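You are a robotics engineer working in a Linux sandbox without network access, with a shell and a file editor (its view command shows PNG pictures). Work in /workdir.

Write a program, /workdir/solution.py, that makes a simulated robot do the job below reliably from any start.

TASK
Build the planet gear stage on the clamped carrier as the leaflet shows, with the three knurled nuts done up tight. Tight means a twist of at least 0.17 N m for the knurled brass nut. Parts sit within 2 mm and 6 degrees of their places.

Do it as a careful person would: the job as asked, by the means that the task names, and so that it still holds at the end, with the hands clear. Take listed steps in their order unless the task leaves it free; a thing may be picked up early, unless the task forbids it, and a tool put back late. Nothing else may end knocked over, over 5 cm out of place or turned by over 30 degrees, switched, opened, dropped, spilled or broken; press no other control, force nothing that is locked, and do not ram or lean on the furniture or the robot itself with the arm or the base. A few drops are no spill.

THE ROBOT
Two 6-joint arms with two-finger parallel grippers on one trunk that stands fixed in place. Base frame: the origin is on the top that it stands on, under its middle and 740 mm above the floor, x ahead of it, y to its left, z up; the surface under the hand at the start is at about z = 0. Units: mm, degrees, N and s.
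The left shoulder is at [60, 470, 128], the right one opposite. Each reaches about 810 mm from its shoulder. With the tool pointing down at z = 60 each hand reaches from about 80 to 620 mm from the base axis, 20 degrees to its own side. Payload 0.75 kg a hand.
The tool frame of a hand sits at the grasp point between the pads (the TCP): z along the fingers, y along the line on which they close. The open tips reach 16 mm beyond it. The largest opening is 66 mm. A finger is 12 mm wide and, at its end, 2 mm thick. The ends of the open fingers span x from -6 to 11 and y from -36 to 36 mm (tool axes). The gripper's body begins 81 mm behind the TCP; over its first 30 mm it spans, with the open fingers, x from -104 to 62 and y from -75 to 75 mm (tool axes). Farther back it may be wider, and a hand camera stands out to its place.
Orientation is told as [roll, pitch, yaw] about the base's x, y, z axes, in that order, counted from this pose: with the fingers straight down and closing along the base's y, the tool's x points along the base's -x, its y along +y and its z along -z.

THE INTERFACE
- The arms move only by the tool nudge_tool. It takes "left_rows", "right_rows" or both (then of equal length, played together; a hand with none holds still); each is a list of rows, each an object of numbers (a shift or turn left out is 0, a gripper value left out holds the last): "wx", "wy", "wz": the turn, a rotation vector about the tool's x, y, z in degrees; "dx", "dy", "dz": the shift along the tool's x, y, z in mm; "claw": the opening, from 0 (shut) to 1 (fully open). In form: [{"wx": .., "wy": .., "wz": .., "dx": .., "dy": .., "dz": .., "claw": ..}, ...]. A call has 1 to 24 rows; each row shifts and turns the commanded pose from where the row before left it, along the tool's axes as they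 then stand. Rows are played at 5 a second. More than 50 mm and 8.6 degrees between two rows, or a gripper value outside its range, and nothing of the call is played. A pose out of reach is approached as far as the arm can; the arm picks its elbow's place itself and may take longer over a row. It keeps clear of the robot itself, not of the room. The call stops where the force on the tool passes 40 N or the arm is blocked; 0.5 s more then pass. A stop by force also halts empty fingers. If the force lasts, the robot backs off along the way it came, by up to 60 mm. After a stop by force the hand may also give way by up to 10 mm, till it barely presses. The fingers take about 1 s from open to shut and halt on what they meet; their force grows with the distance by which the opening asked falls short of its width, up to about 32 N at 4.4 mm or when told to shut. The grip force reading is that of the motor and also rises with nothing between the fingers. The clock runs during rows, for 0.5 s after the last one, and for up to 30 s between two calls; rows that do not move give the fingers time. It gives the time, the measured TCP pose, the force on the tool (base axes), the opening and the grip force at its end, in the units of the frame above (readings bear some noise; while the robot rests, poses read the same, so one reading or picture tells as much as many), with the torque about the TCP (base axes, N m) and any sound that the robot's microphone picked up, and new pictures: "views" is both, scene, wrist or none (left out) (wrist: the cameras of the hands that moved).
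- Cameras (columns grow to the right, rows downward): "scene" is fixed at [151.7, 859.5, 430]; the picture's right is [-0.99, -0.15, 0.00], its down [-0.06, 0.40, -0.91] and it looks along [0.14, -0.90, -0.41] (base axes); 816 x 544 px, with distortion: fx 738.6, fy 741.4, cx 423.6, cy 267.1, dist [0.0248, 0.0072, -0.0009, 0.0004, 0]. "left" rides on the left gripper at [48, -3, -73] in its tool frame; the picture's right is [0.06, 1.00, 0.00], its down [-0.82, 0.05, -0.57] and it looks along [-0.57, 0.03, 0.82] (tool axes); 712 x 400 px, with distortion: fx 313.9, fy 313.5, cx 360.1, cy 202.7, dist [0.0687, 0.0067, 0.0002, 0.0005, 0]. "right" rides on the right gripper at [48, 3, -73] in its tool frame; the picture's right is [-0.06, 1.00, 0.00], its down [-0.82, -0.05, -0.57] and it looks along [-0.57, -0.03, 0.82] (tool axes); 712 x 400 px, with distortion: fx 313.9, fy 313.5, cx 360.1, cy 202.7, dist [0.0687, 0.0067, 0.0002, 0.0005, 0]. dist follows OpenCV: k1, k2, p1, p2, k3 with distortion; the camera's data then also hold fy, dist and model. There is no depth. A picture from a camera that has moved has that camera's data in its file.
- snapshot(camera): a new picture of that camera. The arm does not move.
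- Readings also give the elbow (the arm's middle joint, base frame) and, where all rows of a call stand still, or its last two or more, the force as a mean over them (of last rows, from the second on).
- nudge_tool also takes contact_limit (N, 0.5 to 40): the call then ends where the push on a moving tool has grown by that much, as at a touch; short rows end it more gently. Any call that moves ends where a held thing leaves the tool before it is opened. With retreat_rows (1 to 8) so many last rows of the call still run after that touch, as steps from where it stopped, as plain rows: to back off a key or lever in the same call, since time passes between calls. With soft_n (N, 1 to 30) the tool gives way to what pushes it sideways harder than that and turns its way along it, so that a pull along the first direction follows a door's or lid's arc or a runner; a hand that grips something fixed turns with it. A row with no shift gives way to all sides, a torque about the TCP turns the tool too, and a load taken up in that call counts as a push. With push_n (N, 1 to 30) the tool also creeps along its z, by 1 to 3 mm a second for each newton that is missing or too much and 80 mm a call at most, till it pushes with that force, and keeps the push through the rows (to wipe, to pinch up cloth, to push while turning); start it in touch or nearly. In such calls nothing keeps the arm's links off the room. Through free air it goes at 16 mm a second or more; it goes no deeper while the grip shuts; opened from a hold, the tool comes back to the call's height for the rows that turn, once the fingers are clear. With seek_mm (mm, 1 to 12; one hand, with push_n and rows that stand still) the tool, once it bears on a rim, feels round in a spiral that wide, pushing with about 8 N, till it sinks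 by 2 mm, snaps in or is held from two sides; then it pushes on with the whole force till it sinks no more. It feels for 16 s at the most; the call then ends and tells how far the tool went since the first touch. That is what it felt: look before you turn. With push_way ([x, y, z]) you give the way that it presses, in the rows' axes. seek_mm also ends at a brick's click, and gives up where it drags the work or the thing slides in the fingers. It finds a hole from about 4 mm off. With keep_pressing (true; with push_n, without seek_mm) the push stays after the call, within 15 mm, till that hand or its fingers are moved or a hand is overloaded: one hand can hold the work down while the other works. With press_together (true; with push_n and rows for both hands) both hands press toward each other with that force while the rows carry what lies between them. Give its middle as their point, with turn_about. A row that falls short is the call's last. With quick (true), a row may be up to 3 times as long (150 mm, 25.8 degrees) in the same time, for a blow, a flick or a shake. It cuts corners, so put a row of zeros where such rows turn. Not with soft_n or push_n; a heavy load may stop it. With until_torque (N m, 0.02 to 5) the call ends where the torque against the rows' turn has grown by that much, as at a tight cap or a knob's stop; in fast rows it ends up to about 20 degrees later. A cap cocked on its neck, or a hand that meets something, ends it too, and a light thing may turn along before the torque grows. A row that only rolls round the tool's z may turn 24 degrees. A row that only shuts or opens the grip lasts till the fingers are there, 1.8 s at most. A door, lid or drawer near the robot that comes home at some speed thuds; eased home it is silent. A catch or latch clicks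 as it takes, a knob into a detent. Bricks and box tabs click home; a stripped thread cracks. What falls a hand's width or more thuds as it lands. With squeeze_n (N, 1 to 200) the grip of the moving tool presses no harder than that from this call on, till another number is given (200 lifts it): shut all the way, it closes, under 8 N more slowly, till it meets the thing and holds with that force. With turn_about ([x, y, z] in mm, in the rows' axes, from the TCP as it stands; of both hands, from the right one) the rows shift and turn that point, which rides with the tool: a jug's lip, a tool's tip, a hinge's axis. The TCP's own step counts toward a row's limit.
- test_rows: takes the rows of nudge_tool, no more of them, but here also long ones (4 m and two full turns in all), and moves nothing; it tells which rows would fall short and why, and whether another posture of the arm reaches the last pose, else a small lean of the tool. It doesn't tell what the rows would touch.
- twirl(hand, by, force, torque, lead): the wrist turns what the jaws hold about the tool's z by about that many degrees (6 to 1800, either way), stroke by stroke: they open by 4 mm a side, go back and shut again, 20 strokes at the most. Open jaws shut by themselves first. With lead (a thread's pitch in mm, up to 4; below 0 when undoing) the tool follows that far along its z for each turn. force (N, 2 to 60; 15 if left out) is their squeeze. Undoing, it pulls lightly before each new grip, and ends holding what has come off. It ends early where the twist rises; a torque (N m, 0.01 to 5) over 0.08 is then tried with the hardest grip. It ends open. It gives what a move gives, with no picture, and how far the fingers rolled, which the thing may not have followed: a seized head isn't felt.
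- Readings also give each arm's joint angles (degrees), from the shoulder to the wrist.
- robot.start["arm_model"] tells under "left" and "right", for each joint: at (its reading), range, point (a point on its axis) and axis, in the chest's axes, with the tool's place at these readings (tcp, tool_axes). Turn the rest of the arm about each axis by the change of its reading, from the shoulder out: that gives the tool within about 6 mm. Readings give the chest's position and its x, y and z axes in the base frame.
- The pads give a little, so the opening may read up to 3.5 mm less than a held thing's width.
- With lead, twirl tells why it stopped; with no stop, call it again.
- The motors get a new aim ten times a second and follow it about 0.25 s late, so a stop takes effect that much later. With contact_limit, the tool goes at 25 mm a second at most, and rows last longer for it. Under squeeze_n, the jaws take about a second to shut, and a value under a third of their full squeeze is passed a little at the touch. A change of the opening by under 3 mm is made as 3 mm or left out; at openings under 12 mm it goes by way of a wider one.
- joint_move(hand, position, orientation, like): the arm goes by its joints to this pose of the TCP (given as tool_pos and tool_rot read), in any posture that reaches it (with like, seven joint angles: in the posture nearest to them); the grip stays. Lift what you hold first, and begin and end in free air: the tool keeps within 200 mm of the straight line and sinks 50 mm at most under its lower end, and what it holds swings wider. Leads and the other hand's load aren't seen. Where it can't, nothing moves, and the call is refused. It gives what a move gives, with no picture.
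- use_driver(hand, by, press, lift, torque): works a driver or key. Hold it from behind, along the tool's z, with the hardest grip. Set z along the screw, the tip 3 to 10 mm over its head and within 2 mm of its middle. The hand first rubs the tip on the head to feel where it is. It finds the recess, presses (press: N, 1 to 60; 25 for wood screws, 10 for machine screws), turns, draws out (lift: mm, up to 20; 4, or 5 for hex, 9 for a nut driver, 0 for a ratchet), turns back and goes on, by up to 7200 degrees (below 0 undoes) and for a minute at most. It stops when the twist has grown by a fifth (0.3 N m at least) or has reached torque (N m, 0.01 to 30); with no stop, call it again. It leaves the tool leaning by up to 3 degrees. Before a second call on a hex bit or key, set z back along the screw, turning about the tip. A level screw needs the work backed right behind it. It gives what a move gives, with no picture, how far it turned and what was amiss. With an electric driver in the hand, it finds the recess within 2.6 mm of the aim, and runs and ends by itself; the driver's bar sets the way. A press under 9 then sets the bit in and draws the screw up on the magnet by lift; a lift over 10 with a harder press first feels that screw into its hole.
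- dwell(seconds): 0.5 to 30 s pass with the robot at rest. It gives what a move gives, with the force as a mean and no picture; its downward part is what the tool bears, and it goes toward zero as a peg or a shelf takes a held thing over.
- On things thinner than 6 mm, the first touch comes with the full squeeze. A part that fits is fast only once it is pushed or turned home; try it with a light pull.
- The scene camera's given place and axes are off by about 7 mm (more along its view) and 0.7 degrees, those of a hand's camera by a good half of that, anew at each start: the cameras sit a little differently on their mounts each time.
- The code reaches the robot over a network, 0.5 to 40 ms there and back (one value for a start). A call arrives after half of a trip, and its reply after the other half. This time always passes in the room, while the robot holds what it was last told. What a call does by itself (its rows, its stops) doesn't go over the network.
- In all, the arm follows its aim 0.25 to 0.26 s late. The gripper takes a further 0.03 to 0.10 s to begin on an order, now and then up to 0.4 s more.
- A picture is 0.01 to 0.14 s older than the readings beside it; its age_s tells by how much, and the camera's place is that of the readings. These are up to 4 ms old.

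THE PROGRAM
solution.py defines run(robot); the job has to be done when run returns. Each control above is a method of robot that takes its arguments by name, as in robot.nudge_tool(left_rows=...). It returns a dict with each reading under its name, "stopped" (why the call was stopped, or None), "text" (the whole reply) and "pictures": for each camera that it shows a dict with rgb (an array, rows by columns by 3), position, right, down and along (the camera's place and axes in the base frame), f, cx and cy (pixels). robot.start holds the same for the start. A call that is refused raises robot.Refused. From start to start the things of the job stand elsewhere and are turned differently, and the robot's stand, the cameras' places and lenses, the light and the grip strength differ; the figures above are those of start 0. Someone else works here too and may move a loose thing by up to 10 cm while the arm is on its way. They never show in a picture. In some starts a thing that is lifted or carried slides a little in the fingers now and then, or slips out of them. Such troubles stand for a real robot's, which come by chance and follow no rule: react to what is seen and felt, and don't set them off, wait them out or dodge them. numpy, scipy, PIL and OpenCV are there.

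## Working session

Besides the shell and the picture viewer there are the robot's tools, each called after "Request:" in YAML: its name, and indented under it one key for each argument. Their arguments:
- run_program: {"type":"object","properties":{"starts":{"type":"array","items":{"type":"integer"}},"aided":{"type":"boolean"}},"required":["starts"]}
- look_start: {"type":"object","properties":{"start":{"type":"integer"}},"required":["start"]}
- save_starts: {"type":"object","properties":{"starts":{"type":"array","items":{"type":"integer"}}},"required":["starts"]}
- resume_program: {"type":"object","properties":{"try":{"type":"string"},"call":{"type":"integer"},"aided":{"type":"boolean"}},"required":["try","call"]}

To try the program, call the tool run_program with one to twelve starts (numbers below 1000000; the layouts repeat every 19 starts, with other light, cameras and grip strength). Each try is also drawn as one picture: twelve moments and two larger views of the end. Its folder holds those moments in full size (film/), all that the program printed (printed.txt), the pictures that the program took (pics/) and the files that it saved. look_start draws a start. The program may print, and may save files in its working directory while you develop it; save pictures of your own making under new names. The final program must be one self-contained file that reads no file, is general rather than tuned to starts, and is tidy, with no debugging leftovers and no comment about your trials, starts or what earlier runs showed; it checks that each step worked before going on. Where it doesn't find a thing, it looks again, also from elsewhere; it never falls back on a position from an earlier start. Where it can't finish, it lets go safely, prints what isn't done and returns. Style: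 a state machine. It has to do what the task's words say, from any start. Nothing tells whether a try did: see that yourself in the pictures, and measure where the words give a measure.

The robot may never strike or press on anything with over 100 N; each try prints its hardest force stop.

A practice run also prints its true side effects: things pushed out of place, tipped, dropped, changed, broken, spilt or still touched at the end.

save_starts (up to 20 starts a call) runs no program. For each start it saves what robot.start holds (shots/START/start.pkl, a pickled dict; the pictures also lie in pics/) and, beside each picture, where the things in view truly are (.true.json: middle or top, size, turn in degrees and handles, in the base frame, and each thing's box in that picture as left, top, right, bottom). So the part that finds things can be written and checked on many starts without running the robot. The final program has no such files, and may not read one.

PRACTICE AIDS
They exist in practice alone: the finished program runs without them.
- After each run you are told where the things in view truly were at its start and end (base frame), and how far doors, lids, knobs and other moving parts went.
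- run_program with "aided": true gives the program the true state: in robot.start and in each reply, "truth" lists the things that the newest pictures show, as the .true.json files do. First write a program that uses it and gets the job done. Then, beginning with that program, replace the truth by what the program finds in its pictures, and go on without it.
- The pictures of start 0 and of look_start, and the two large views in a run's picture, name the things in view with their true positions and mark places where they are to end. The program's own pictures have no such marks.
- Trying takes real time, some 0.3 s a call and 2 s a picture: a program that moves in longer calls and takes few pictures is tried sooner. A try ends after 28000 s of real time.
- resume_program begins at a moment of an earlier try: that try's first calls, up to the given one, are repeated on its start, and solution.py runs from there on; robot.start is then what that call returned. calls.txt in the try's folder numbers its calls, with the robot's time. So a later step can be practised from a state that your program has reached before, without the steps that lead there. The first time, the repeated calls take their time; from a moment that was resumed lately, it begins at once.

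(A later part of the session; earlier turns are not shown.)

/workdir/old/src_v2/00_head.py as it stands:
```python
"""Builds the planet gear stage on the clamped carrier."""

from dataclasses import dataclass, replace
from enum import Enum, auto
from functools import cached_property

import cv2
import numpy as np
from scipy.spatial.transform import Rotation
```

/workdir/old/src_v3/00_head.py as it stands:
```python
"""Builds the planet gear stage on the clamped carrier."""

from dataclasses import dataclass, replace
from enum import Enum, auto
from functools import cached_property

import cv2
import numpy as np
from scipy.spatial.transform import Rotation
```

```bash
cd /workdir && cat src/40_shapes.py src/45_spotting.py
```

```text
# ---------------------------------------------------------------- the carrier and the parts

DISC = 24.0                                   # height of the carrier's disc over the table
PIN_ANGLES, PIN_CIRCLE = (0, 120, 240), 27.0
STUD_ANGLES, STUD_CIRCLE = (60, 180, 300), 28.95
PITCH = 1.0                                   # of the studs' thread
ALL, NEAR, FAR = Shape.ALL, Shape.NEAR, Shape.FAR


def carrier_shape():
    """The carrier, about the point of the table under its middle; x points at a pin's hole."""
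    rims = [(0, 0, 57.25, DISC, ALL, 1), (0, 0, 5.28, DISC - 0.6, ALL, 1.5)]
    sides, lines, tubes = [], [], [(0, 0, 0, 56.5, 10, DISC - 1)]
    for pin, stud in zip(PIN_ANGLES, STUD_ANGLES):
        rims.append((*polar(PIN_CIRCLE, pin), 5.25, DISC - 0.6, ALL, 1.5))
        x, y = polar(STUD_CIRCLE, stud)
        rims += [(x, y, 5.85, DISC, NEAR, 0.7), (x, y, 6.0, DISC + 19.5, ALL, 0.5), (x, y, 2.85, DISC + 38.8, FAR, 0.5)]
        sides += [(x, y, 5.85, DISC + 1, DISC + 18, 0.7), (x, y, 3.0, DISC + 21, DISC + 38, 0.7)]
        tubes += [(x, y, 0, 5.8, DISC, DISC + 19.5), (x, y, 0, 2.85, DISC, DISC + 38.8)]
    for a in (-1, 1):
        lines.append(((62.9 * a, -82, 10.2), (62.9 * a, 82, 10.2), (-a, 0, 0), 0.7))
        tubes += [(0, a * y, 0, 12, 10, 22) for y in (60, 72, 80)]
        for b in (-1, 1):
            lines.append(((14 * b, 90.6 * a, 10.2), (55 * b, 90.6 * a, 10.2), (0, -a, 0), 0.7))
            rims += [(51.7 * a, 79.6 * b, 4.3, 13.6, FAR, 0.7), (51.7 * a, 79.6 * b, 4.3, 10.4, NEAR, 0.7)]
    return Shape(rims, sides, lines, tubes)


CARRIER = carrier_shape()
BASE = np.array([63.0, 91.0])                 # half the size of the carrier's base plate
BASE_TOP = 10.0
STAGE_TOP = DISC + 58                         # nothing on the carrier rises above this


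def turned(rims, sides, tubes):
    """A shape made of circles, cylinders and tubes about one axis."""
    return Shape([(0, 0, *rim) for rim in rims], [(0, 0, *side) for side in sides], (),
                 [(0, 0, *tube) for tube in tubes])


def hoop(radius, z):
    return [(*polar(radius, angle), z) for angle in range(0, 360, 15)]


# redness, blueness and brightness of each metal's warmest spots, counted from the table's
STEEL, DARK_STEEL, BRONZE, BRASS = (0.25, 0.09, 0.1), (0.1, 0.13, -0.65), (0.65, -0.68, -0.55), (0.45, -0.5, -0.1)


@dataclass(frozen=True, eq=False)
class Kind:
    name: str
    colour: tuple
    profile: tuple      # radius, lower and upper end of each cylinder of its body
    bore: float
    shape: Shape        # its edges as seen from above
    width: float        # between the fingers that hold it
    hold: float         # how far below its top the fingertips go
    straddle: float     # the opening at which the fingertips can press on its top
    tilts: tuple = (0,)     # how it can rest on the table
    period: float = 0       # the turn after which it fits again; 0 if any turn will do

    @property
    def height(self):
        return self.profile[-1][2]

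    @property
    def radius(self):
        return max(radius for radius, _, _ in self.profile)

    @property
    def area(self):
        """About how much of the table it covers when it has fallen."""
        side = sum(2 * radius * (z1 - z0) for radius, z0, z1 in self.profile)
        return side if self.height > self.radius else np.pi * (self.radius ** 2 - self.bore ** 2)

    @property
    def grey(self):
        return self.colour in (STEEL, DARK_STEEL)

    @property
    def reversible(self):
        return len(self.profile) == 1

    @cached_property
    def outline(self):
        """Its plain edges, good from any side."""
        rims = [(radius, z, ALL, 0.7) for radius, *ends in self.profile for z in ends]
        rims += [(self.bore, z, ALL, 1) for z in (0, self.height) if self.bore]
        return turned(rims, [(radius, z0 + 0.5, z1 - 0.5, 1) for radius, z0, z1 in self.profile if z1 - z0 > 4],
                      [(self.bore and self.bore + 0.3, radius - 0.2, z0 + 0.2, z1 - 0.2) for radius, z0, z1 in self.profile])

    @cached_property
    def hoops(self):
        """Points round both ends of each cylinder."""
        return np.array([hoop(radius, z0) + hoop(radius, z1) for radius, z0, z1 in self.profile])

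    def rest(self, tilt):
        """Its pose when it rests with its middle over the origin and its top end tilted towards x."""
        frame = pose(rot([0, tilt, 0])) @ pose(None, [0, 0, -self.height / 2])
        return shifted(frame, -UP * apply(frame, self.hoops)[..., 2].min())


PIN = Kind('pin', STEEL, ((5, 0, 39),), 0,
           turned([(3.8, 39, ALL, 1), (4.96, 37.7, NEAR, 1), (4.92, 0.5, NEAR, 0.7)], [(4.92, 2, 37, 0.7)],
                  [(0, 3.5, 0, 38.5), (0, 4.7, 2, 37)]), 10, 14, 0, (0, 90))
BUSH = Kind('bush', BRONZE, ((10.9, 0, 2), (7.45, 2, 19)), 5.2,
            turned([(10.8, 1.6, ALL, 1), (7.42, 1.8, NEAR, 0.5), (6.85, 19, ALL, 0.7), (5.17, 18.9, ALL, 1)],
                   [(7.42, 3, 18, 1)], [(5.5, 7.1, 1, 18.3), (5.5, 10.3, 0, 1.2)]), 15, 10, 12, (0, 101, 180))
PLANET = Kind('planet', STEEL, ((16.2, 0, 16),), 8,
              turned([(12.58, 16, ALL, 1), (8.37, 16, NEAR, 1), (7.6, 15, FAR, 1), (7.85, 0, FAR, 0.4)], [],
                     [(8.6, 12, 0, 15.7), (8.6, 15, 1, 13)]), 33, 10, 19, (0, 90))
RING = Kind('ring', DARK_STEEL, ((53, 0, 18),), 40.5,
            turned([(53, 18, ALL, 1), (52.9, 0, NEAR, 1), (44.8, 18, FAR, 0.3)], [(53, 1, 17, 1)],
                   [(45.5, 52.5, 0, 17.5), (41, 46, 1, 15)]), 12.5, 9, 0)
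SUN = Kind('sun', STEEL, ((5, 0, 10), (13, 10, 26.5), (7, 26.5, 38.5), (5, 38.5, 54)), 0,
           turned([(3.75, 54, ALL, 1), (4.96, 52.5, NEAR, 1), (7.0, 38.6, ALL, 1), (9.47, 26.8, ALL, 1),
                   (6.92, 26.8, NEAR, 1)], [(4.96, 40, 52, 0.7), (6.92, 28, 37, 0.7)],
                  [(0, 3.5, 0, 53.5), (0, 4.7, 0, 52), (0, 6.7, 10, 38), (0, 9.2, 10, 26.3), (0, 12, 11, 24)]),
           10, 12, 0, (0, 90, 107))
PLATE = Kind('plate', STEEL, ((37.8, 0, 8), (16.3, 8, 17)), 7.1,
             turned([(37.65, 8, ALL, 1), (37.8, 0, NEAR, 0.4), (16.4, 17, ALL, 0.7), (13.4, 16, ALL, 0.7),
                     (16.15, 8, NEAR, 0.7), (7.13, 9, ALL, 1)], [(16.15, 9, 16, 0.7)],
                    [(14, 15.7, 7, 16.5), (7.6, 37.2, 0, 7.6)])
             + Shape([(*polar(PIN_CIRCLE, angle), 5.4, 8, ALL, 1.5) for angle in PIN_ANGLES]
                     + [(*polar(STUD_CIRCLE, angle), 3.6, 8, ALL, 1.5) for angle in STUD_ANGLES]), 32.5, 7, 27, period=120)
BEARING = Kind('bearing', STEEL, ((13, 0, 8),), 5.2,
               turned([(12.93, 8, ALL, 1), (10.63, 8, ALL, 1), (7.58, 8, ALL, 1), (5.22, 8, ALL, 1)],
                      [(12.95, 0.5, 7, 0.4)], [(5.5, 12.6, 0, 7.7)]), 26, 5, 17, (0, 90))
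NUT = Kind('nut', BRASS, ((6.9, 0, 10.8), (12, 10.8, 22)), 3.4,
           turned([(11.65, 22, ALL, 1), (3.39, 22, ALL, 1.5), (12.0, 10.8, NEAR, 0.7), (6.9, 0, NEAR, 0.7)],
                  [(12.0, 11.5, 21, 0.7), (6.9, 0.5, 10, 0.7)], [(3.6, 11.4, 11, 21.7), (3.6, 6.6, 0, 11)]),
           24, 9, 12, (0, 90, 65, 180))
KINDS = (PIN, BUSH, PLANET, RING, SUN, PLATE, BEARING, NUT)


@dataclass(frozen=True, eq=False)
class Slot:
    """A part's place on the carrier; heights are those of the part's foot over the table."""

    kind: Kind
    place: tuple
    seat: float
    entry: float        # where it first meets a close fit
    loose: float        # where the fingers let go of it

    @property
    def clear(self):
        """Where it hangs over all that is on the carrier."""
        return max(self.entry + 16, DISC + 48)

    def frame(self, carrier, height, turn=0.0):
        return carrier @ upright(*self.place, height, turn)


def leaflet():
    """The slots in the order of the leaflet's steps."""
    pins = [tuple(polar(PIN_CIRCLE, angle)) for angle in PIN_ANGLES]
    studs = [tuple(polar(STUD_CIRCLE, angle)) for angle in STUD_ANGLES]
    steps = [(PIN, pins, -12, 0, -10), (BUSH, pins, 0, 27.5, 3), (PLANET, pins, 2, 19, 5), (RING, [(0, 0)], 0, 18, 9),
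             (SUN, [(0, 0)], -10, 7, -8), (PLATE, [(0, 0)], 20, 39, 22), (BEARING, [(0, 0)], 29.5, 44, 34.5),
             (NUT, studs, 28, 39, 35)]
    return [Slot(kind, place, *(DISC + height for height in heights))
            for kind, places, *heights in steps for place in places]


# ---------------------------------------------------------------- spotting loose parts

@dataclass(eq=False)
class Part:
    """A loose part; heading is where its top end points if it lies, else its turn."""

    kind: Kind
    tilt: float
    place: np.ndarray
    heading: float = 0.0
    score: float = 0.0
    level: float = 0.0      # how high over the table it rests

    @property
    def frame(self):
        return upright(*self.place, self.level, self.heading) @ self.kind.rest(self.tilt)

    @property
    def middle(self):
        return self.frame @ pose(None, [0, 0, self.kind.height / 2])

    @property
    def shape(self):
        """Its edges about its middle."""
        return (self.kind.outline if self.tilt else self.kind.shape).moved(0, 0, -self.kind.height / 2)

    @property
    def lying(self):
        return self.tilt % 180 != 0

    @property
    def span(self):
        """How wide the fingers must open to pass it."""
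        return 2 * self.kind.radius if self.tilt else self.kind.width

    @property
    def width(self):
        """Between the fingers that hold it."""
        return 2 * self.kind.profile[0][0] if self.tilt == 180 else self.kind.width

    @property
    def period(self):
        """The change of heading after which it is the same again; 0 if any will do."""
        return (180 if self.kind.reversible else 360) if self.lying else self.kind.period

    def face(self, frame):
        """Takes its heading from a pose in which it was seen."""
        if self.period:
            self.heading += wrap(bearing_of(frame[:2, 2 * self.lying]) - self.heading, self.period)

    def resembles(self, other):
        return (self.kind, self.tilt) == (other.kind, other.tilt) and overlap(self, other)

    def pieces(self, view):
        return view.project(apply(self.frame, self.kind.hoops))

    def shown(self, view):
        """How much of it, and of a margin round it, lies in the clear part of the view."""
        pixels = self.pieces(view).reshape(-1, 2)
        return view.shows(pixels + 4 * unit(pixels - pixels.mean(0))).mean()


def patches(view, mask):
    """The middle and the area of each patch of a mask."""
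    mask = cv2.morphologyEx((mask & view.free).astype(np.uint8), cv2.MORPH_CLOSE, np.ones((3, 3)))
    for contour in cv2.findContours(mask, cv2.RETR_CCOMP, cv2.CHAIN_APPROX_NONE)[0]:
        if cv2.contourArea(contour, oriented=True) < -8:
            moments = cv2.moments(contour)
            yield np.array([moments['m10'], moments['m01']]) / moments['m00'], moments['m00']


def guesses(view):
    """Standing parts that could make the patches of the view, roughly placed."""
    for mask in (view.marked, view.warm):
        for pixel, area in patches(view, mask):
            distance = norm(view.on_level(pixel, 10)[0] - view.eye)
            area *= (distance / view.focal[0]) ** 2
            for kind in KINDS if distance < 600 else ():
                if 0.4 * kind.width ** 2 < area < 12 * kind.radius * max(kind.radius, kind.height / 1.5):
                    top_face = mask is view.warm and kind.colour is STEEL
                    yield Part(kind, 0, view.on_level(pixel, kind.height if top_face else kind.height / 2)[0, :2])


def matched(view, part, leeway):
    """The part, shifted to where its outline and the pixels of its colour overlap best; that share is its score."""
    pieces, scale = part.pieces(view), view.focal[0] / norm(part.middle[:3, 3] - view.eye)
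    rim, span = int(2 + 4 * scale), int(1 + leeway * scale)
    corner = pieces.min((0, 1)).astype(int) - rim
    size = pieces.max((0, 1)).astype(int) + rim + 1 - corner
    body = filled(pieces - corner, size[::-1])
    free, alike = (cv2.warpAffine(layer, np.c_[np.eye(2), span - corner], size + 2 * span)
                   for layer in (view.free.astype(np.uint8), view.metals[int(part.kind.grey)]))
    alike = alike * free
    both, inside, outside = (cv2.matchTemplate(layer.astype(np.float32), mask.astype(np.float32), cv2.TM_CCORR)
                             for layer, mask in ((alike, body), (free, body), (alike, grown(body, rim) & ~body)))
    share = both / (0.8 * inside + 0.2 * body.sum() + outside + 1)
    shift = np.array(np.unravel_index(share.argmax(), share.shape))[::-1] - span
    place = view.on_level(view.project(part.middle[:3, 3]) + shift, part.middle[2, 3])[0, :2]
    return replace(part, place=place, score=float(share.max()))


def aligned(view, part, leeway):
    """The part with the heading and the place that suit the view best."""
    turns = range(0, part.period if part.lying else 1, 15)
    return max((matched(view, replace(part, heading=heading), leeway) for heading in turns), key=SCORE)


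def agreement(view, part):
    """How well the colours bear out a part: it fills its outline, and the table shows round it."""
    pieces, scale = part.pieces(view), view.focal[0] / norm(part.frame[:3, 3] - view.eye)
    near, far = 1 + 2.5 * scale, 3 + 7 * scale
    corner = np.maximum(pieces.min((0, 1)) - far, 0).astype(int)
    window = tuple(slice(first, max(int(last), 0)) for first, last in zip(corner, pieces.max((0, 1)) + far))[::-1]
    free, tint, marked = view.free[window], view.tint[window], view.marked[window]
    if not free.any():
        return 0.0
    body = filled(pieces - corner, free.shape)
    ends = view.project(apply(part.frame, [hoop(part.kind.bore, z) for z in (0, part.kind.height)])) - corner
    body &= ~(filled(ends[:1], free.shape) & filled(ends[1:], free.shape))
    apart = cv2.distanceTransform((~body).astype(np.uint8), cv2.DIST_L2, 3)
    inside, halo = body & free, (apart > near) & (apart < far) & free
    if inside.sum() < 12 or halo.sum() < 12:
        return 0.0
    warmest = tint[inside][np.argsort(-tint[inside][:, 0])[:inside.sum() // 8]]
    off_colour = norm((np.median(warmest, axis=0) - part.kind.colour) / (0.5, 0.5, 1.2))
    full = (marked | (tint[..., 2] < -0.15))[inside].mean()
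    return full * (1 - marked[halo].mean()) ** 1.5 * np.exp(-off_colour ** 2)


def settle(view, part, leeway):
    """Shifts and turns the part on the table to where it fits the picture; scores it, and gives the fit's own score.

    The shiny sides of a lying part mirror the table, so it goes by its colour; a standing one goes by its edges.
    """
    if part.lying:
        for step in (12, 6, 3):
            fit = max((matched(view, replace(part, heading=part.heading + turn), leeway) for turn in (0, -step, step)), key=SCORE)
            part.place, part.heading = fit.place, fit.heading
        part.score = fit.score * agreement(view, part)
        return fit.score
    starts = [view.search(part.shape, part.middle @ upright(0, 0, 0, turn), 1.5 * leeway)
              for turn in np.arange(0, part.period or 1, 10)]
    fit = max((view.fit(part.shape, start, [leeway, leeway, 2, 1, 1, 3], reaches=(3, 2, 2)) for start in starts), key=SCORE)
    part.place = view.on_level(view.project(fit.pose[:3, 3]), part.middle[2, 3])[0, :2]
    part.face(fit.pose)
    part.score = np.sqrt(fit.score) * agreement(view, part)
    return fit.score


def examine(views, lead):
    """How a stray part rests, by a view from above and one from the side."""
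    options = []
    for tilt in lead.kind.tilts:
        option = aligned(views[0], replace(lead, tilt=tilt), 25)
        settle(views[0], option, 10)
        option = triangulated(views, option)
        fit = np.prod([settle(view, replace(option), 4) for view in views]) ** (0.5 if option.lying else 0.3)
        propped = option.tilt not in lead.kind.tilts or option.level != lead.level
        options.append(replace(option, score=fit * (0.88 if propped else 1)))
    return max(options, key=SCORE)


def triangulated(views, part):
    """The part with the height, and if it lies the tilt and the heading, that suit all views."""
    def fitted(tilt, turn, leeway=4):
        return [matched(view, replace(sight, tilt=sight.tilt + tilt, heading=sight.heading + turn), leeway)
                for view, sight in zip(views, sights)]

    sights = [replace(part) for _ in views]
    if part.lying:
        sights = fitted(0, 0, 20)
        for step in (14, 14, 7, 7, 3):
            steps = [(0, 0), (step, 0), (-step, 0), (0, step / 2), (0, -step / 2)]
            sights = max((fitted(*change) for change in steps), key=lambda fits: sum(map(SCORE, fits)))
    else:
        settle(views[1], sights[1], 12)
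    rays = [unit(sight.middle[:3, 3] - view.eye) for view, sight in zip(views, sights)]
    across = [np.eye(3) - np.outer(ray, ray) for ray in rays]
    middle = np.linalg.solve(sum(across) + 1e-4 * np.eye(3), sum(matrix @ view.eye for matrix, view in zip(across, views)))
    seen = sights[0]
    level, tilt = seen.level + middle[2] - seen.middle[2, 3], min(part.kind.tilts, key=lambda tilt: abs(tilt - seen.tilt))
    if abs(level - part.level) < 6 and abs(tilt - seen.tilt) < 15:
        return replace(seen, place=middle[:2], tilt=tilt)
    return replace(seen, place=middle[:2], level=max(level, 0.0))


def overlap(a, b):
    return norm(a.place - b.place) < 0.8 * (a.kind.radius + b.kind.radius) + 8


def spot_parts(view):
    """The loose parts that the view shows standing."""
    tried, found = [], []
    for score, part in sorted(((agreement(view, part), part) for part in guesses(view)), key=lambda g: -g[0]):
        rivals = [other for other in tried if overlap(part, other)]
        if score > 0.15 and sum(map(part.resembles, rivals)) < 2 and all(other.score < score + 0.2 for other in rivals):
            settle(view, part, 5)
            tried.append(part)
    for part in sorted(tried, key=lambda part: -part.score):
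        if part.score > 0.3 and not any(overlap(part, other) for other in found):
            found.append(part)
    return [part for part in found if part.shown(view) > (0.7 if part.kind.radius > 30 else 0.95)]
```

```bash
cd /workdir && cat dev/hooks.py dev/drops2.py dev/rec.py && cat tmp/brief.py tmp/vw.py tmp/ck.py
```

```text
import functools,traceback
def wrap_method(cls,name,after):
    f=getattr(cls,name)
    @functools.wraps(f)
    def g(s,*a,**k):
        o=f(s,*a,**k); after(s,o,*a,**k); return o
    setattr(cls,name,g)
def tru(job,near):
    t=truth(job.slot.kind.name,near,25) if job.todo else None
    return '' if t is None else 'TRUE %s %s t%s y%s'%(np.array(t[0][:2]),t[1],t[2],t[3])
JOB=[None]
def _sight(a,fit,view,shape,frame,on_carrier,scatter,least,cover=()):
    trace('  see','car' if on_carrier else 'part','%.2f n%d'%(fit.score,fit.count),step_between(frame,fit.pose)[[0,1,2,5]],'' if on_carrier else tru(JOB[0],fit.pose[:3,3]))
    if not on_carrier or fit.score<.4: shot('car' if on_carrier else 'part',view,[(shape,fit.pose,cover)])
wrap_method(Arm,'sight',_sight)
def _dip(a,o,target,rise=0,circle=0,twist=0,**k):
    j=JOB[0]; x=''
    if j.held is not None and not j.move.rest: x='h %.1f off %.1f tilt %.1f'%(j.height-j.slot.entry,j.offset,tilt_of(a.tool@j.held))
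    trace('  dip','r'*bool(rise)+'c'*bool(circle)+'t'*bool(twist),step_between(target,a.tool)[:3],x,'F',a.force)
wrap_method(Arm,'dip',_dip)
wrap_method(Arm,'grip',lambda a,o,opening,**k: trace('  grip %.0f -> %.1f'%(opening,a.opening)))
wrap_method(Arm,'roll',lambda a,o,angle,*r,**k: trace('  roll %.0f'%angle,'twist %.2f'%a.twist,'open %.1f'%a.opening,'z %.1f'%a.tool[2,3],'F',a.force) if abs(angle)>12 else None)
wrap_method(Job,'judge',lambda j,o,tw: trace('  judge',(tw*100).round().astype(int),len(j.stalls),'moved',(j.arm.tool[:3,3]-j.stroke_start()[:3,3])) if len(tw)>1 else None)
def _nudge(a,whole,rows,*r,**k):
    if not whole: o=Rec.now.log[-1][2]; trace('  STOP',str(o['stopped'])[:110],[x[:150] for x in o if 'reach' in x])
    if rows==[{}]*3: trace('    twist %.2f'%a.twist,'open %.1f'%a.opening)
wrap_method(Arm,'nudge',_nudge)
_find=View.find; FITS=[]
def _f2(s,*a,**k): o=_find(s,*a,**k); FITS.append((a[0],o)); del FITS[:-4]; return o
View.find=_f2
_held=Job.see_held
def _h2(j,view):
    before=j.held; _held(j,view); trace('  held %.2f/%.2f n%d'%(FITS[-2][1].score,FITS[-1][1].score,FITS[-1][1].count),step_between(before,j.held)); shot('held',view,[(j.move.part.shape,j.arm.tool@j.held@pose(None,UP*j.slot.kind.height/2))])
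Job.see_held=_h2
def _placed(j,fit,view,height,leeway):
    trace('  placed %.2f n%d'%(fit.score,fit.count),step_between(j.slot_pose(j.slot.seat),fit.pose),tru(j,fit.pose[:3,3])); shot('placed',view,[(j.slot.kind.shape,fit.pose,[(j.built,j.carrier)])])
wrap_method(Job,'see_placed',_placed)
def _take(t,found,view):
    if t.toppled:
        trace('  found',[(p.kind.name,p.tilt,round(float(p.score),2),p.place.round().tolist()) for p in found if p.kind is t.toppled]); shot('found',view,[(p.shape,p.middle) for p in found])
    a=JOB[0].arm; os.makedirs('vw',exist_ok=True); pickle.dump(dict(camera=view.camera,tool=a.tool,opening=a.opening,truth=Rec.now.last.get('truth'),png=cv2.imencode('.png',view.rgb.astype(np.uint8))[1],pic={k:x for k,x in a.picture.items() if k!='rgb'},carrier=t.calibration.carrier),open('vw/%04d.pkl'%Rec.now.n,'wb')) if t.toppled else None
wrap_method(Table,'take_in',_take)
wrap_method(Job,'setback',lambda j,o,state,trouble: trace('SETBACK',j.setbacks,trouble,'at',j.arm.tool[:3,3]))
def _fetch(p,m,slot,built,parts,active):
    if m.arm: trace('PLAN',slot.kind.name,m.arm.hand,'cost %.1f'%m.cost,'at',m.part.place,'tilt',m.part.tilt,'score %.2f'%m.part.score,'lean %.0f'%lean_of(m.part.frame@m.hold),'-> %s tilt %.0f lean %.0f'%(m.rest.place,m.rest.tilt,lean_of(m.rest.frame@m.hold)) if m.rest else '')
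    else: trace('NOPLAN',slot.kind.name,[(q.place,q.tilt,q.score) for q in parts])
wrap_method(Planner,'fetch',_fetch)
wrap_method(Planner,'strokes',lambda p,m,*a: trace('STROKES',m.arm and m.arm.hand,m.cost,m.span,m.arm and lean_of(m.hold)))
_step=Job.step
def _s2(j):
    if j.state in (State.CHOOSE,State.CARRY,State.REACH_NUT,State.LOST,State.SET_DOWN,State.CHECK): dump(j,'ck_%d.pkl'%Rec.now.n); Rec.now.save()
    trace('STATE',j.state.name,16-len(j.todo)); _step(j)
Job.step=_s2
def run(robot):
    r=Rec(robot)
    try:
        if 'arm_model' not in robot.start or robot.start['t']>0:
            name,n=open('/workdir/dev/resume.txt').read().split(); job=undump(f'/workdir/runs/{name}/ck_{n}.pkl'); r.n=int(n)
            for a in job.arms: a.read(robot.start)
        else: job=Job(r)
        JOB[0]=job; globals().get('prepare',lambda job:None)(job); job.run(); trace('END',len(job.todo),job.trouble)
    except Exception:
        trace(traceback.format_exc()); print('CRASH')
    finally:
        r.save(); print(round(time.time()-r.t0),round(r.t))
def _toppled():
    k=JOB[0].slot.kind.name; return [(x['centre'],x['tilt'],x['yaw']) for x in Rec.now.last.get('truth',[]) if NAMES.get(x['name'])==k and (x['tilt']>3 or k not in 'pin bush planet nut')]
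wrap_method(Table,'take_in',lambda t,found,view: trace('  truly',_toppled()) if t.toppled else None)
def _keep(view):
    a=JOB[0].arm; os.makedirs('vw',exist_ok=True); pickle.dump(dict(camera=view.camera,tool=a.tool,opening=a.opening,truth=Rec.now.last.get('truth'),png=cv2.imencode('.png',view.rgb.astype(np.uint8))[1],pic={k:x for k,x in a.picture.items() if k!='rgb'},carrier=JOB[0].carrier,held=JOB[0].held,part=(lambda p:(p.kind.name,p.tilt,p.place,p.heading,p.level))(JOB[0].move.part)),open('vw/%04d.pkl'%Rec.now.n,'wb'))
wrap_method(Job,'look_at',lambda j,view,*a:_keep(view))
_ex=examine
def examine(views,part):
    p=_ex(views,part); trace('  EXAMINED',p.kind.name,p.tilt,'heading %.0f'%wrap(p.heading),p.middle[:3,3],'level %.1f score %.2f'%(p.level,p.score),'truly',_toppled()); return p
def _sp(j,o,view):
    p=j.move.part
    if p.tilt: _keep(view); trace('  lying',o,'%.2f'%p.score,p.middle[:3,3],'%.0f'%wrap(p.heading),_toppled()); shot('lying',view,[(p.shape,p.middle)])
wrap_method(Job,'see_part',_sp)
wrap_method(Job,'see_held',lambda j,o,view:(_keep(view),trace('    held tilt %.0f'%tilt_of(j.arm.tool@j.held),apply(j.arm.tool@j.held,UP*j.slot.kind.height/2),'truly',[x for x in _toppled() if x[0][2]>30])) if j.move.part.tilt else None)
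wrap_method(Job,'set_down',lambda j,o:trace('  SET',j.move.rest.tilt,j.table.parts[-1].place))
CYCLES={'pin':3,'bush':3,'planet':1,'sun':3,'bearing':1,'nut':3}
def prepare(job):
    if len(job.todo)==16: job.todo=[job.todo[i] for i in (0,3,13,10,6,12)]; job.dropped={}; job.hidden=[]
    global RNG; RNG=np.random.default_rng(int(abs(job.arms[0].angles).sum()*100))
_cred=Table.credible
Table.credible=lambda t,kind:[p for p in _cred(t,kind) if not any(k is kind and norm(p.place-x)<20 for k,x in JOB[0].hidden)]
def _drop(j):
    k=j.slot.kind; a=j.arm
    if k.name not in j.dropped: j.hidden+=[(k,p.place.copy()) for p in j.table.credible(k) if p.score>.3 and not p.tilt]
    j.dropped[k.name]=j.dropped.get(k.name,0)+1; j.setbacks=0; j.planner.shunned=[]
    way=(j.carrier[:3,3]-a.tool[:3,3])*(1,1,0); room=max(norm(way)-190,0)
    t=shifted(a.tool,unit(way)*room*RNG.random()); t[:3,:3]=t[:3,:3]@rot([0,RNG.choice([-1,1])*RNG.uniform(15,45),0])
    if j.dropped[k.name]>CYCLES[k.name]:
        trace('RECOVERED ALL',k.name)
        if j.plan_rest(): j.set_down()
        return _next(j)
    try: a.go(a.within_reach(t))
    except Blocked: pass
    a.laden=False; a.go(a.within_reach(shifted(a.tool,unit(way)*20)),opening=k.width+12)
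    trace('DROPPED',k.name,a.tool[:3,3]); raise Slipped()
def _next(j):
    if j.held is not None: j.let_go(40)
    j.todo=j.todo[1:]; j.setbacks=0; j.table.toppled=None; j.planner.shunned=[]; return State.CHOOSE
Job.carry=_drop
_sb=Job.setback
def _sb2(j,state,trouble):
    o=_sb(j,state,trouble)
    if j.setbacks>13: trace('GAVE UP',j.slot.kind.name); return _next(j)
    return o
Job.setback=_sb2
import pickle, time, os, sys
np.set_printoptions(precision=1,suppress=True,linewidth=200)
_f=open('out.txt','w') if '/runs/' in os.getcwd() else sys.stdout
class Rec:
    now=None
    def __init__(s,robot,n=0):
        s.r=robot; s.n=n; s.Refused=robot.Refused; s.start=robot.start; s.log=[('start',{},s.strip(robot.start))]; s.t=0; s.t0=time.time(); s.last=dict(robot.start); Rec.now=s
    def strip(s,o): return {**o,'pictures':{a:{x:y for x,y in b.items() if x!='rgb'} for a,b in o.get('pictures',{}).items()}}
    def __getattr__(s,n):
        if n.startswith('__'): raise AttributeError(n)
        def f(**k):
            o=getattr(s.r,n)(**k); s.n+=1; s.log.append((n,k,s.strip(o))); s.t=o.get('t',s.t); s.last.update(o); return o
        return f
    def __reduce__(s): return (_rec,())
    def save(s): pickle.dump(s.log,open('log.pkl','wb'))
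def _rec(): return Rec.now
def trace(*a):
    r=Rec.now; _f.write('%d %.0fs '%(r.n,r.t)+' '.join('%.2f'%x if isinstance(x,float) else str(x) for x in a)+'\n'); _f.flush()
def shot(name,view,items):
    im=(255*(np.clip(view.rgb[...,::-1],0,255)/255)**.75).astype(np.uint8); im=cv2.resize(im,None,fx=2,fy=2,interpolation=cv2.INTER_CUBIC)
    for it in items:
        p,t,w=view.edges(*it)
        if len(p)==0: continue
        off,tr,_=view.match(it[1],p,t,w,2)
        for (u,v),t in zip(view.project(apply(it[1],p))*2+.5,tr/w): cv2.circle(im,(int(u*16),int(v*16)),12,(0,255,0) if t>.4 else (0,0,255),-1,cv2.LINE_AA,4)
    os.makedirs('ov',exist_ok=True); cv2.imwrite('ov/%04d_%s.jpg'%(Rec.now.n,name),im)
NAMES={'planet pin':'pin','flanged bronze bush':'bush','planet gear':'planet','toothed ring gear':'ring','sun gear shaft':'sun','carrier top plate':'plate','sun shaft bearing':'bearing','knurled brass nut':'nut'}
def truth(name,near,within=40):
    T=[t for t in Rec.now.last.get('truth',[]) if NAMES.get(t['name'])==name and norm(np.subtract(t['centre'][:2],near[:2]))<within]
    if not T: return None
    t=min(T,key=lambda t:norm(np.subtract(t['centre'][:2],near[:2]))); return (t['centre'],t['foot_top_z'],t['tilt'],t['yaw'])
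class _P(pickle.Pickler):
    def persistent_id(s,o):
        if isinstance(o,type) and globals().get(o.__name__) is o and o.__module__==_P.__module__: return ('c',o.__name__)
        if isinstance(o,Kind): return ('k',o.name)
        if isinstance(o,Rec): return ('r','')
        if isinstance(o,State): return ('s',o.name)
class _U(pickle.Unpickler):
    def persistent_load(s,p): return globals()[p[1]] if p[0]=='c' else Rec.now if p[0]=='r' else State[p[1]] if p[0]=='s' else next(k for k in KINDS if k.name==p[1])
import io
def _make(c,d):
    o=object.__new__(c); o.__dict__.update(d); return o
class _P(_P):
    def persistent_id(s,o):
        if o is _make: return ('c','_make')
        return super().persistent_id(o)
    def reducer_override(s,o):
        if not isinstance(o,type) and type(o).__module__==_P.__module__ and hasattr(o,'__dict__') and not callable(o): return (_make,(type(o),{}),{k:v for k,v in o.__dict__.items() if k not in('picture','last_view')})
        return NotImplemented
def dump(o,name):
    with open(name,'wb') as f: _P(f).dump(o)
def undump(name): return _U(open(name,'rb')).load()
import sys,re
# compact view of an e5 trace: brief.py run from to
L=open(f'/workdir/runs/{sys.argv[1]}/out.txt').read().split('\n'); a,b=int(sys.argv[2]),int(sys.argv[3]); pat=sys.argv[4] if len(sys.argv)>4 else '.'
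n=0
for l in L:
    m=re.match(r'(\d+) \d+s (.*)',l)
    if m: n=int(m[1]); l=m[1]+' '+m[2]
    if a<=n<=b and re.search(pat,l): print(re.sub(r'\[ ','[',re.sub(r' +',' ',l)).replace('np.int64','').replace('.0,',',').replace('.0]',']')[:230])
from sv import *
def vw(run,n):
    e=pickle.load(open(f'/workdir/runs/{run}/vw/{n:04d}.pkl','rb'))
    v=View({**e['pic'],'rgb':cv2.imdecode(e['png'],1)}); v.camera=e['camera']; blank_fingers(v,e['tool'],e['opening']); v.e=e
    return v
def maskpic(v):
    im=v.rgb[...,::-1].copy(); m=im*0.5; m[v.marked]=(255,255,255); m[v.warm]=(0,0,255); m[~v.free]=0
    return np.hstack([im,m]).astype(np.uint8)
from vw import *
import os
_src=open('/workdir/dev/rec.py').read(); exec(_src[_src.index('class _P(pickle'):].replace("return globals()[p[1]] if p[0]=='c' else Rec.now if p[0]=='r'","return globals()[p[1]] if p[0]=='c' else None if p[0]=='r'"),globals())
def ck(run,n):
    ns=sorted(int(f.split('_')[-1][:-4]) for f in glob.glob(f'/workdir/runs/{run}/ck_*.pkl')); m=max(x for x in ns if x<=n)
    return undump(f'/workdir/runs/{run}/ck_{m}.pkl')
def drops(run):
    import re
    L=open(f'/workdir/runs/{run}/out.txt').read().split('\n'); out=[]
    for l in L:
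        m=re.match(r'(\d+) \d+s (DROPPED (\w+)|GAVE UP|RECOV|STATE GRASP)',l)
        if m:
            if out and out[-1][2] is None: out[-1][2]=int(m[1])
            if m[3]: out.append([m[3],int(m[1]),None])
    return out
```

```bash
cd /workdir && cat src/60_arm.py src/00_head.py
```

```text
# ---------------------------------------------------------------- one arm

class Blocked(Exception):
    """A move could not be made, or was stopped on its way."""


class Slipped(Exception):
    """The part has left the fingers."""


class Arm:
    """Moves one hand to true poses and looks through its camera."""

    ROW_SHIFT, ROW_TURN, ROW_ROLL, ROWS = 40.0, 7.8, 23.0, 23
    EMPTY = 4.0         # shut fingers that stand wider than this hold something
    LAG = np.array([0.1, 0.0, 0.15, 0.0, -0.2, 0.0])        # by which the joints trail their command in a descent
    PLAY = np.array([0.2, 1.1, 0.8, 0.1, 0.1, 0.1])         # what friction adds to it when they turn back

    def __init__(self, robot, hand, calibration):
        self.robot, self.hand, self.calibration = robot, hand, calibration
        self.chain = Chain(robot.start, hand)
        self.angles = np.array(robot.start[f'{hand}_joint angles'])[JOINTS]
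        self.laden = False
        self.read(robot.start)
        self.resync()
        self.mount, self.mount_score = None, -1.0
        self.find_mount()

    def read(self, reply):
        angles = np.array(reply[f'{self.hand}_joint angles'])[JOINTS]
        self.calibration.travelled(self.hand, angles - self.angles)
        turn = Rotation.from_euler('xyz', reply[f'{self.hand}_tool_rot'], degrees=True).as_matrix()
        self.read_tool = pose(turn @ TOOL_DOWN, reply[f'{self.hand}_tool_pos'])
        self.angles = angles
        self.opening = reply[f'{self.hand}_opening']
        self.force = np.array(reply[f'{self.hand}_wrist_force'])
        self.torque = np.array(reply[f'{self.hand}_wrist_torque'])
        self.picture = reply.get('pictures', {}).get(self.hand)

    def resync(self):
        """After a call that chose its own end, the commanded pose is only about the measured one."""
        self.command, self.lag, self.anchored = self.angles.copy(), self.LAG.copy(), False

    def anchor(self):
        """Makes the commanded pose known again, by a move on the spot."""
        frame = self.chain.forward(self.command)
        orientation = Rotation.from_matrix(frame[:3, :3] @ TOOL_DOWN.T).as_euler('xyz', degrees=True)
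        try:
            self.read(self.robot.joint_move(hand=self.hand, position=frame[:3, 3].tolist(), orientation=orientation.tolist(),
                                            like=np.insert(self.command, 2, 0).tolist()))
        except self.robot.Refused:
            return
        self.lag, self.anchored = self.LAG.copy(), True

    @property
    def error(self):
        return self.calibration.error(self.hand, self.chain, self.angles)

    @property
    def tool(self):
        """The tool's true pose."""
        return self.chain.forward(self.angles + self.error) @ inverse(self.chain.forward(self.angles)) @ self.read_tool

    def joints_for(self, target):
        """The readings at which the tool truly has this pose."""
        angles = self.chain.solve(target)
        angles = angles - self.calibration.error(self.hand, self.chain, angles - self.error)
        if self.chain.margins(angles).min() < -1:
            raise Blocked(f'the {self.hand} hand cannot reach {np.round(target[:3, 3])}')
        return angles

    def margins(self, targets):
        """About how far each joint stays from its limits at each of many poses."""
        return self.chain.margins(self.chain.solve(targets) - self.error)

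    def within_reach(self, target):
        """The pose, drawn towards the shoulder as far as the arm's length calls for."""
        inward = unit((self.chain.shoulder - wrist_of(target)) * (1, 1, 0))
        targets = np.array([shifted(target, inward * by) for by in range(0, 200, 4)])
        return targets[np.argmax(self.margins(targets)[:, 2] > 3)]

    def nudge(self, rows, look=False, **options):
        """Plays rows; tells whether the call ran to its end."""
        if look:
            rows, options = rows + [{}], dict(options, views='wrist')
        reply = self.robot.nudge_tool(**{f'{self.hand}_rows': rows}, **options)
        self.read(reply)
        whole = not reply['stopped'] and not any('out of reach' in key for key in reply)
        if not whole:
            self.resync()
        if self.laden and (self.opening < self.EMPTY or 'left the tool' in str(reply['stopped'])):
            raise Slipped()
        return whole

    def play(self, legs, end, opening=None, look=False, **options):
        """Sends the command through lists of poses, a call for each, to these joint angles."""
        frame, self.command = self.chain.forward(self.command), end
        for leg in legs:
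            rows = [row for a, b in zip([frame] + leg, leg) for row in self.rows(a, b)]
            frame = leg[-1]
            if opening is not None and leg is legs[0]:
                rows[0]['claw'] = float(min(opening / FULL_OPENING, 1))
            for first in range(0, len(rows), self.ROWS):
                last = leg is legs[-1] and first + self.ROWS >= len(rows)
                if not self.nudge(rows[first:first + self.ROWS], look and last, **options):
                    return False
        return True

    @staticmethod
    def rows(a, b):
        """The fewest rows that lead from one pose to another."""
        step = step_between(a, b)
        count = int(max(norm(step[:3]) / 48, norm(step[3:]) / 8.4)) + 1
        frames = [stepped(a, step * share) for share in np.linspace(0, 1, count + 1)]
        steps = [inverse(here) @ there for here, there in zip(frames, frames[1:])]
        return [dict(zip(('dx', 'dy', 'dz', 'wx', 'wy', 'wz'), map(float, np.r_[s[:3, 3], rotvec(s)]))) for s in steps]

    def path(self, start, end, inward, shares):
        """Poses between two sets of joint angles; the wrist goes straight, or by inward nearer to the shoulder."""
        first, last = self.chain.forward(start), self.chain.forward(end)
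        ends = np.array([wrist_of(first), wrist_of(last)]) - self.chain.shoulder
        inner = min(200.0, *np.linalg.norm(ends[:, :2], axis=1))
        frames = []
        for share in shares:
            turn = self.chain.forward(start + share * (end - start))[:3, :3]
            out = (ends[0] + share * (ends[1] - ends[0])) * (1, 1, 0)
            place = self.chain.shoulder + unit(out) * max(norm(out) - inward * np.sin(np.pi * share), inner)
            place += HAND_LENGTH * turn[:, 2]
            frames.append(pose(turn, [*place[:2], first[2, 3] + share * (last[2, 3] - first[2, 3])]))
        return frames

    def legs(self, start, end, pace, inward):
        """The poses of the rows along a path: one eased list for each call."""
        samples = self.path(start, end, inward, np.linspace(0, 1, 13))
        steps = np.array([step_between(a, b) for a, b in zip(samples, samples[1:])])
        length = 12 * max(np.linalg.norm(steps[:, :3], axis=1).max() / pace,
                          np.linalg.norm(steps[:, 3:], axis=1).max() / self.ROW_TURN)
        calls = int(length // 20) + 1
        for count in range(1, self.ROWS):
            speeds = np.minimum(np.minimum(np.arange(1, count + 1), np.arange(count, 0, -1)), 3) / 3
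            if speeds.sum() >= length / calls:
                break
        return [self.path(start, end, inward, (call + np.cumsum(speeds) / speeds.sum()) / calls) for call in range(calls)]

    def go(self, target, pace=ROW_SHIFT, inward=0.0, **options):
        """Moves to a true pose, allowing for the joints' friction; pace is the longest step of a row."""
        goal = self.joints_for(target)
        change = goal - self.angles
        trail = self.lag - self.PLAY * (change < -0.15)
        if not self.play(self.legs(self.angles + trail, goal + trail, pace, inward), goal + trail, **options):
            raise Blocked(f'the {self.hand} arm was stopped on its way')
        telling = np.where(self.PLAY > 0.5, change, abs(change)) > 1
        self.lag = self.lag + 0.6 * np.clip(goal - self.angles, -1.5, 1.5) * telling

    def rise(self, by, pace=25.0, **options):
        """Goes straight up as far as the arm's length allows, and from there on towards the shoulder."""
        targets = np.array([shifted(self.tool, UP * height) for height in np.linspace(0, by, 11)])
        straight = np.cumprod(self.margins(targets)[:, 2] > 3).sum()
        if 2 < straight < len(targets):
            self.go(targets[straight - 1], pace)
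        self.go(self.within_reach(targets[-1]), pace, **options)

    def dip(self, target, rise=0.0, circle=0.0, twist=0.0, about=None, **options):
        """Comes straight down towards a pose, aiming off by the lag that the joints have shown.

        With rise, it first goes up to so far over the pose, so that every joint comes the same way again.
        With circle, it ends in a small round, which shakes what it holds into a hole.
        With twist, it ends in a turn to and fro about the vertical through the point about.
        """
        goal = self.joints_for(target)
        rates = self.chain.rates(goal)
        end, path = goal + self.lag, []
        if rise:
            back = np.array([0.55, 1.9, 0, 0, 0, 0])
            top = self.chain.solve(shifted(self.chain.forward(end), rise * UP))
            path = [self.command - (0, back[1] + 0.5, 0, 0, 0, 0), top - back, top - back, top]
        start = path[-1] if path else self.command
        count = int(np.clip(abs(rates[2] @ (end - start)) / 2.5 + 1, 2, 10))
        path += [start + (end - start) * np.sin(share) for share in np.linspace(0, 1.3, count + 1)[1:-1]] + [end]
        frames = [self.chain.forward(angles) for angles in path]
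        last = frames[-1]
        if circle:
            frames += [shifted(last, np.r_[polar(circle, angle), 0]) for angle in range(0, 420, 60)] + [last]
        if twist:
            frames += [spun(last, twist * share, last[:3, 3] + about - target[:3, 3])
                       for share in (0.5, 1, 0.5, 0, -0.5, -1, -0.5, 0)]
        if not self.play([frames], end, **options):
            raise Blocked(f'the {self.hand} arm was stopped on its way down')

    def learn_lag(self, target, share=0.6):
        """Takes note that the last dip should have ended at this pose."""
        miss = np.linalg.solve(self.chain.rates(self.angles), step_between(self.tool, target))
        self.lag = self.lag + share * np.clip(miss, -2.5, 2.5)

    def roll(self, angle, step=ROW_ROLL, still=0, look=False):
        """Turns the wrist alone, clockwise as the hand sees it, step degrees a row, and then stands still for some rows."""
        count = int(abs(angle) / step) + 2
        speeds = np.minimum(np.minimum(np.arange(1, count + 1), np.arange(count, 0, -1)), 2)
        rows = [{'wz': float(turn)} for turn in angle * speeds / speeds.sum()] + [{}] * still
        self.command = self.command + (0, 0, 0, 0, 0, angle * self.chain.signs[5])
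        if not self.nudge(rows, look):
            raise Blocked(f'the {self.hand} wrist was stopped in its turn')

    @property
    def twist(self):
        """The torque (N m) with which what it holds resists a clockwise turn."""
        return -float(self.torque @ self.read_tool[:3, 2])

    def grip(self, opening, **options):
        self.laden = False
        self.nudge([{'claw': float(min(opening / FULL_OPENING, 1))}], **options)

    def raw_view(self):
        """The picture that came with the last move, or a new one."""
        if self.picture is None:
            self.picture = self.robot.snapshot(camera=self.hand)['pictures'][self.hand]
        return View(self.picture)

    def find_mount(self):
        """Finds how the camera truly sits, from the open fingers in its picture."""
        mount, score = camera_mount(self.raw_view(), self.read_tool, self.opening)
        if score > self.mount_score:
            self.mount, self.mount_score = mount, score

    def view(self):
        view = self.raw_view()
        view.camera = self.tool @ self.mount
        blank_fingers(view, self.tool, self.opening)
        return view

    def sight(self, view, shape, frame, on_carrier, scatter, least, cover=()):
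        """Finds the carrier or the watched part in the view; a fit that scores least tunes the calibration."""
        rates = self.calibration.sensitivity(self.hand, self.chain, self.angles, frame, on_carrier)
        spread = self.calibration.spread(rates, scatter)
        fit = view.find(shape, frame, spread, cover)
        if fit.score >= least:
            seen = inverse(view.camera) @ fit.pose
            self.calibration.update(rates, spread, step_between(frame, fit.pose), fit.info)
            view.camera = self.tool @ self.mount
            fit.pose = view.camera @ seen
        return fit


"""Builds the planet gear stage on the clamped carrier."""

from copy import copy
from dataclasses import dataclass, replace
from enum import Enum, auto
from functools import cached_property
from operator import attrgetter

import cv2
import numpy as np
from scipy.spatial.transform import Rotation
```

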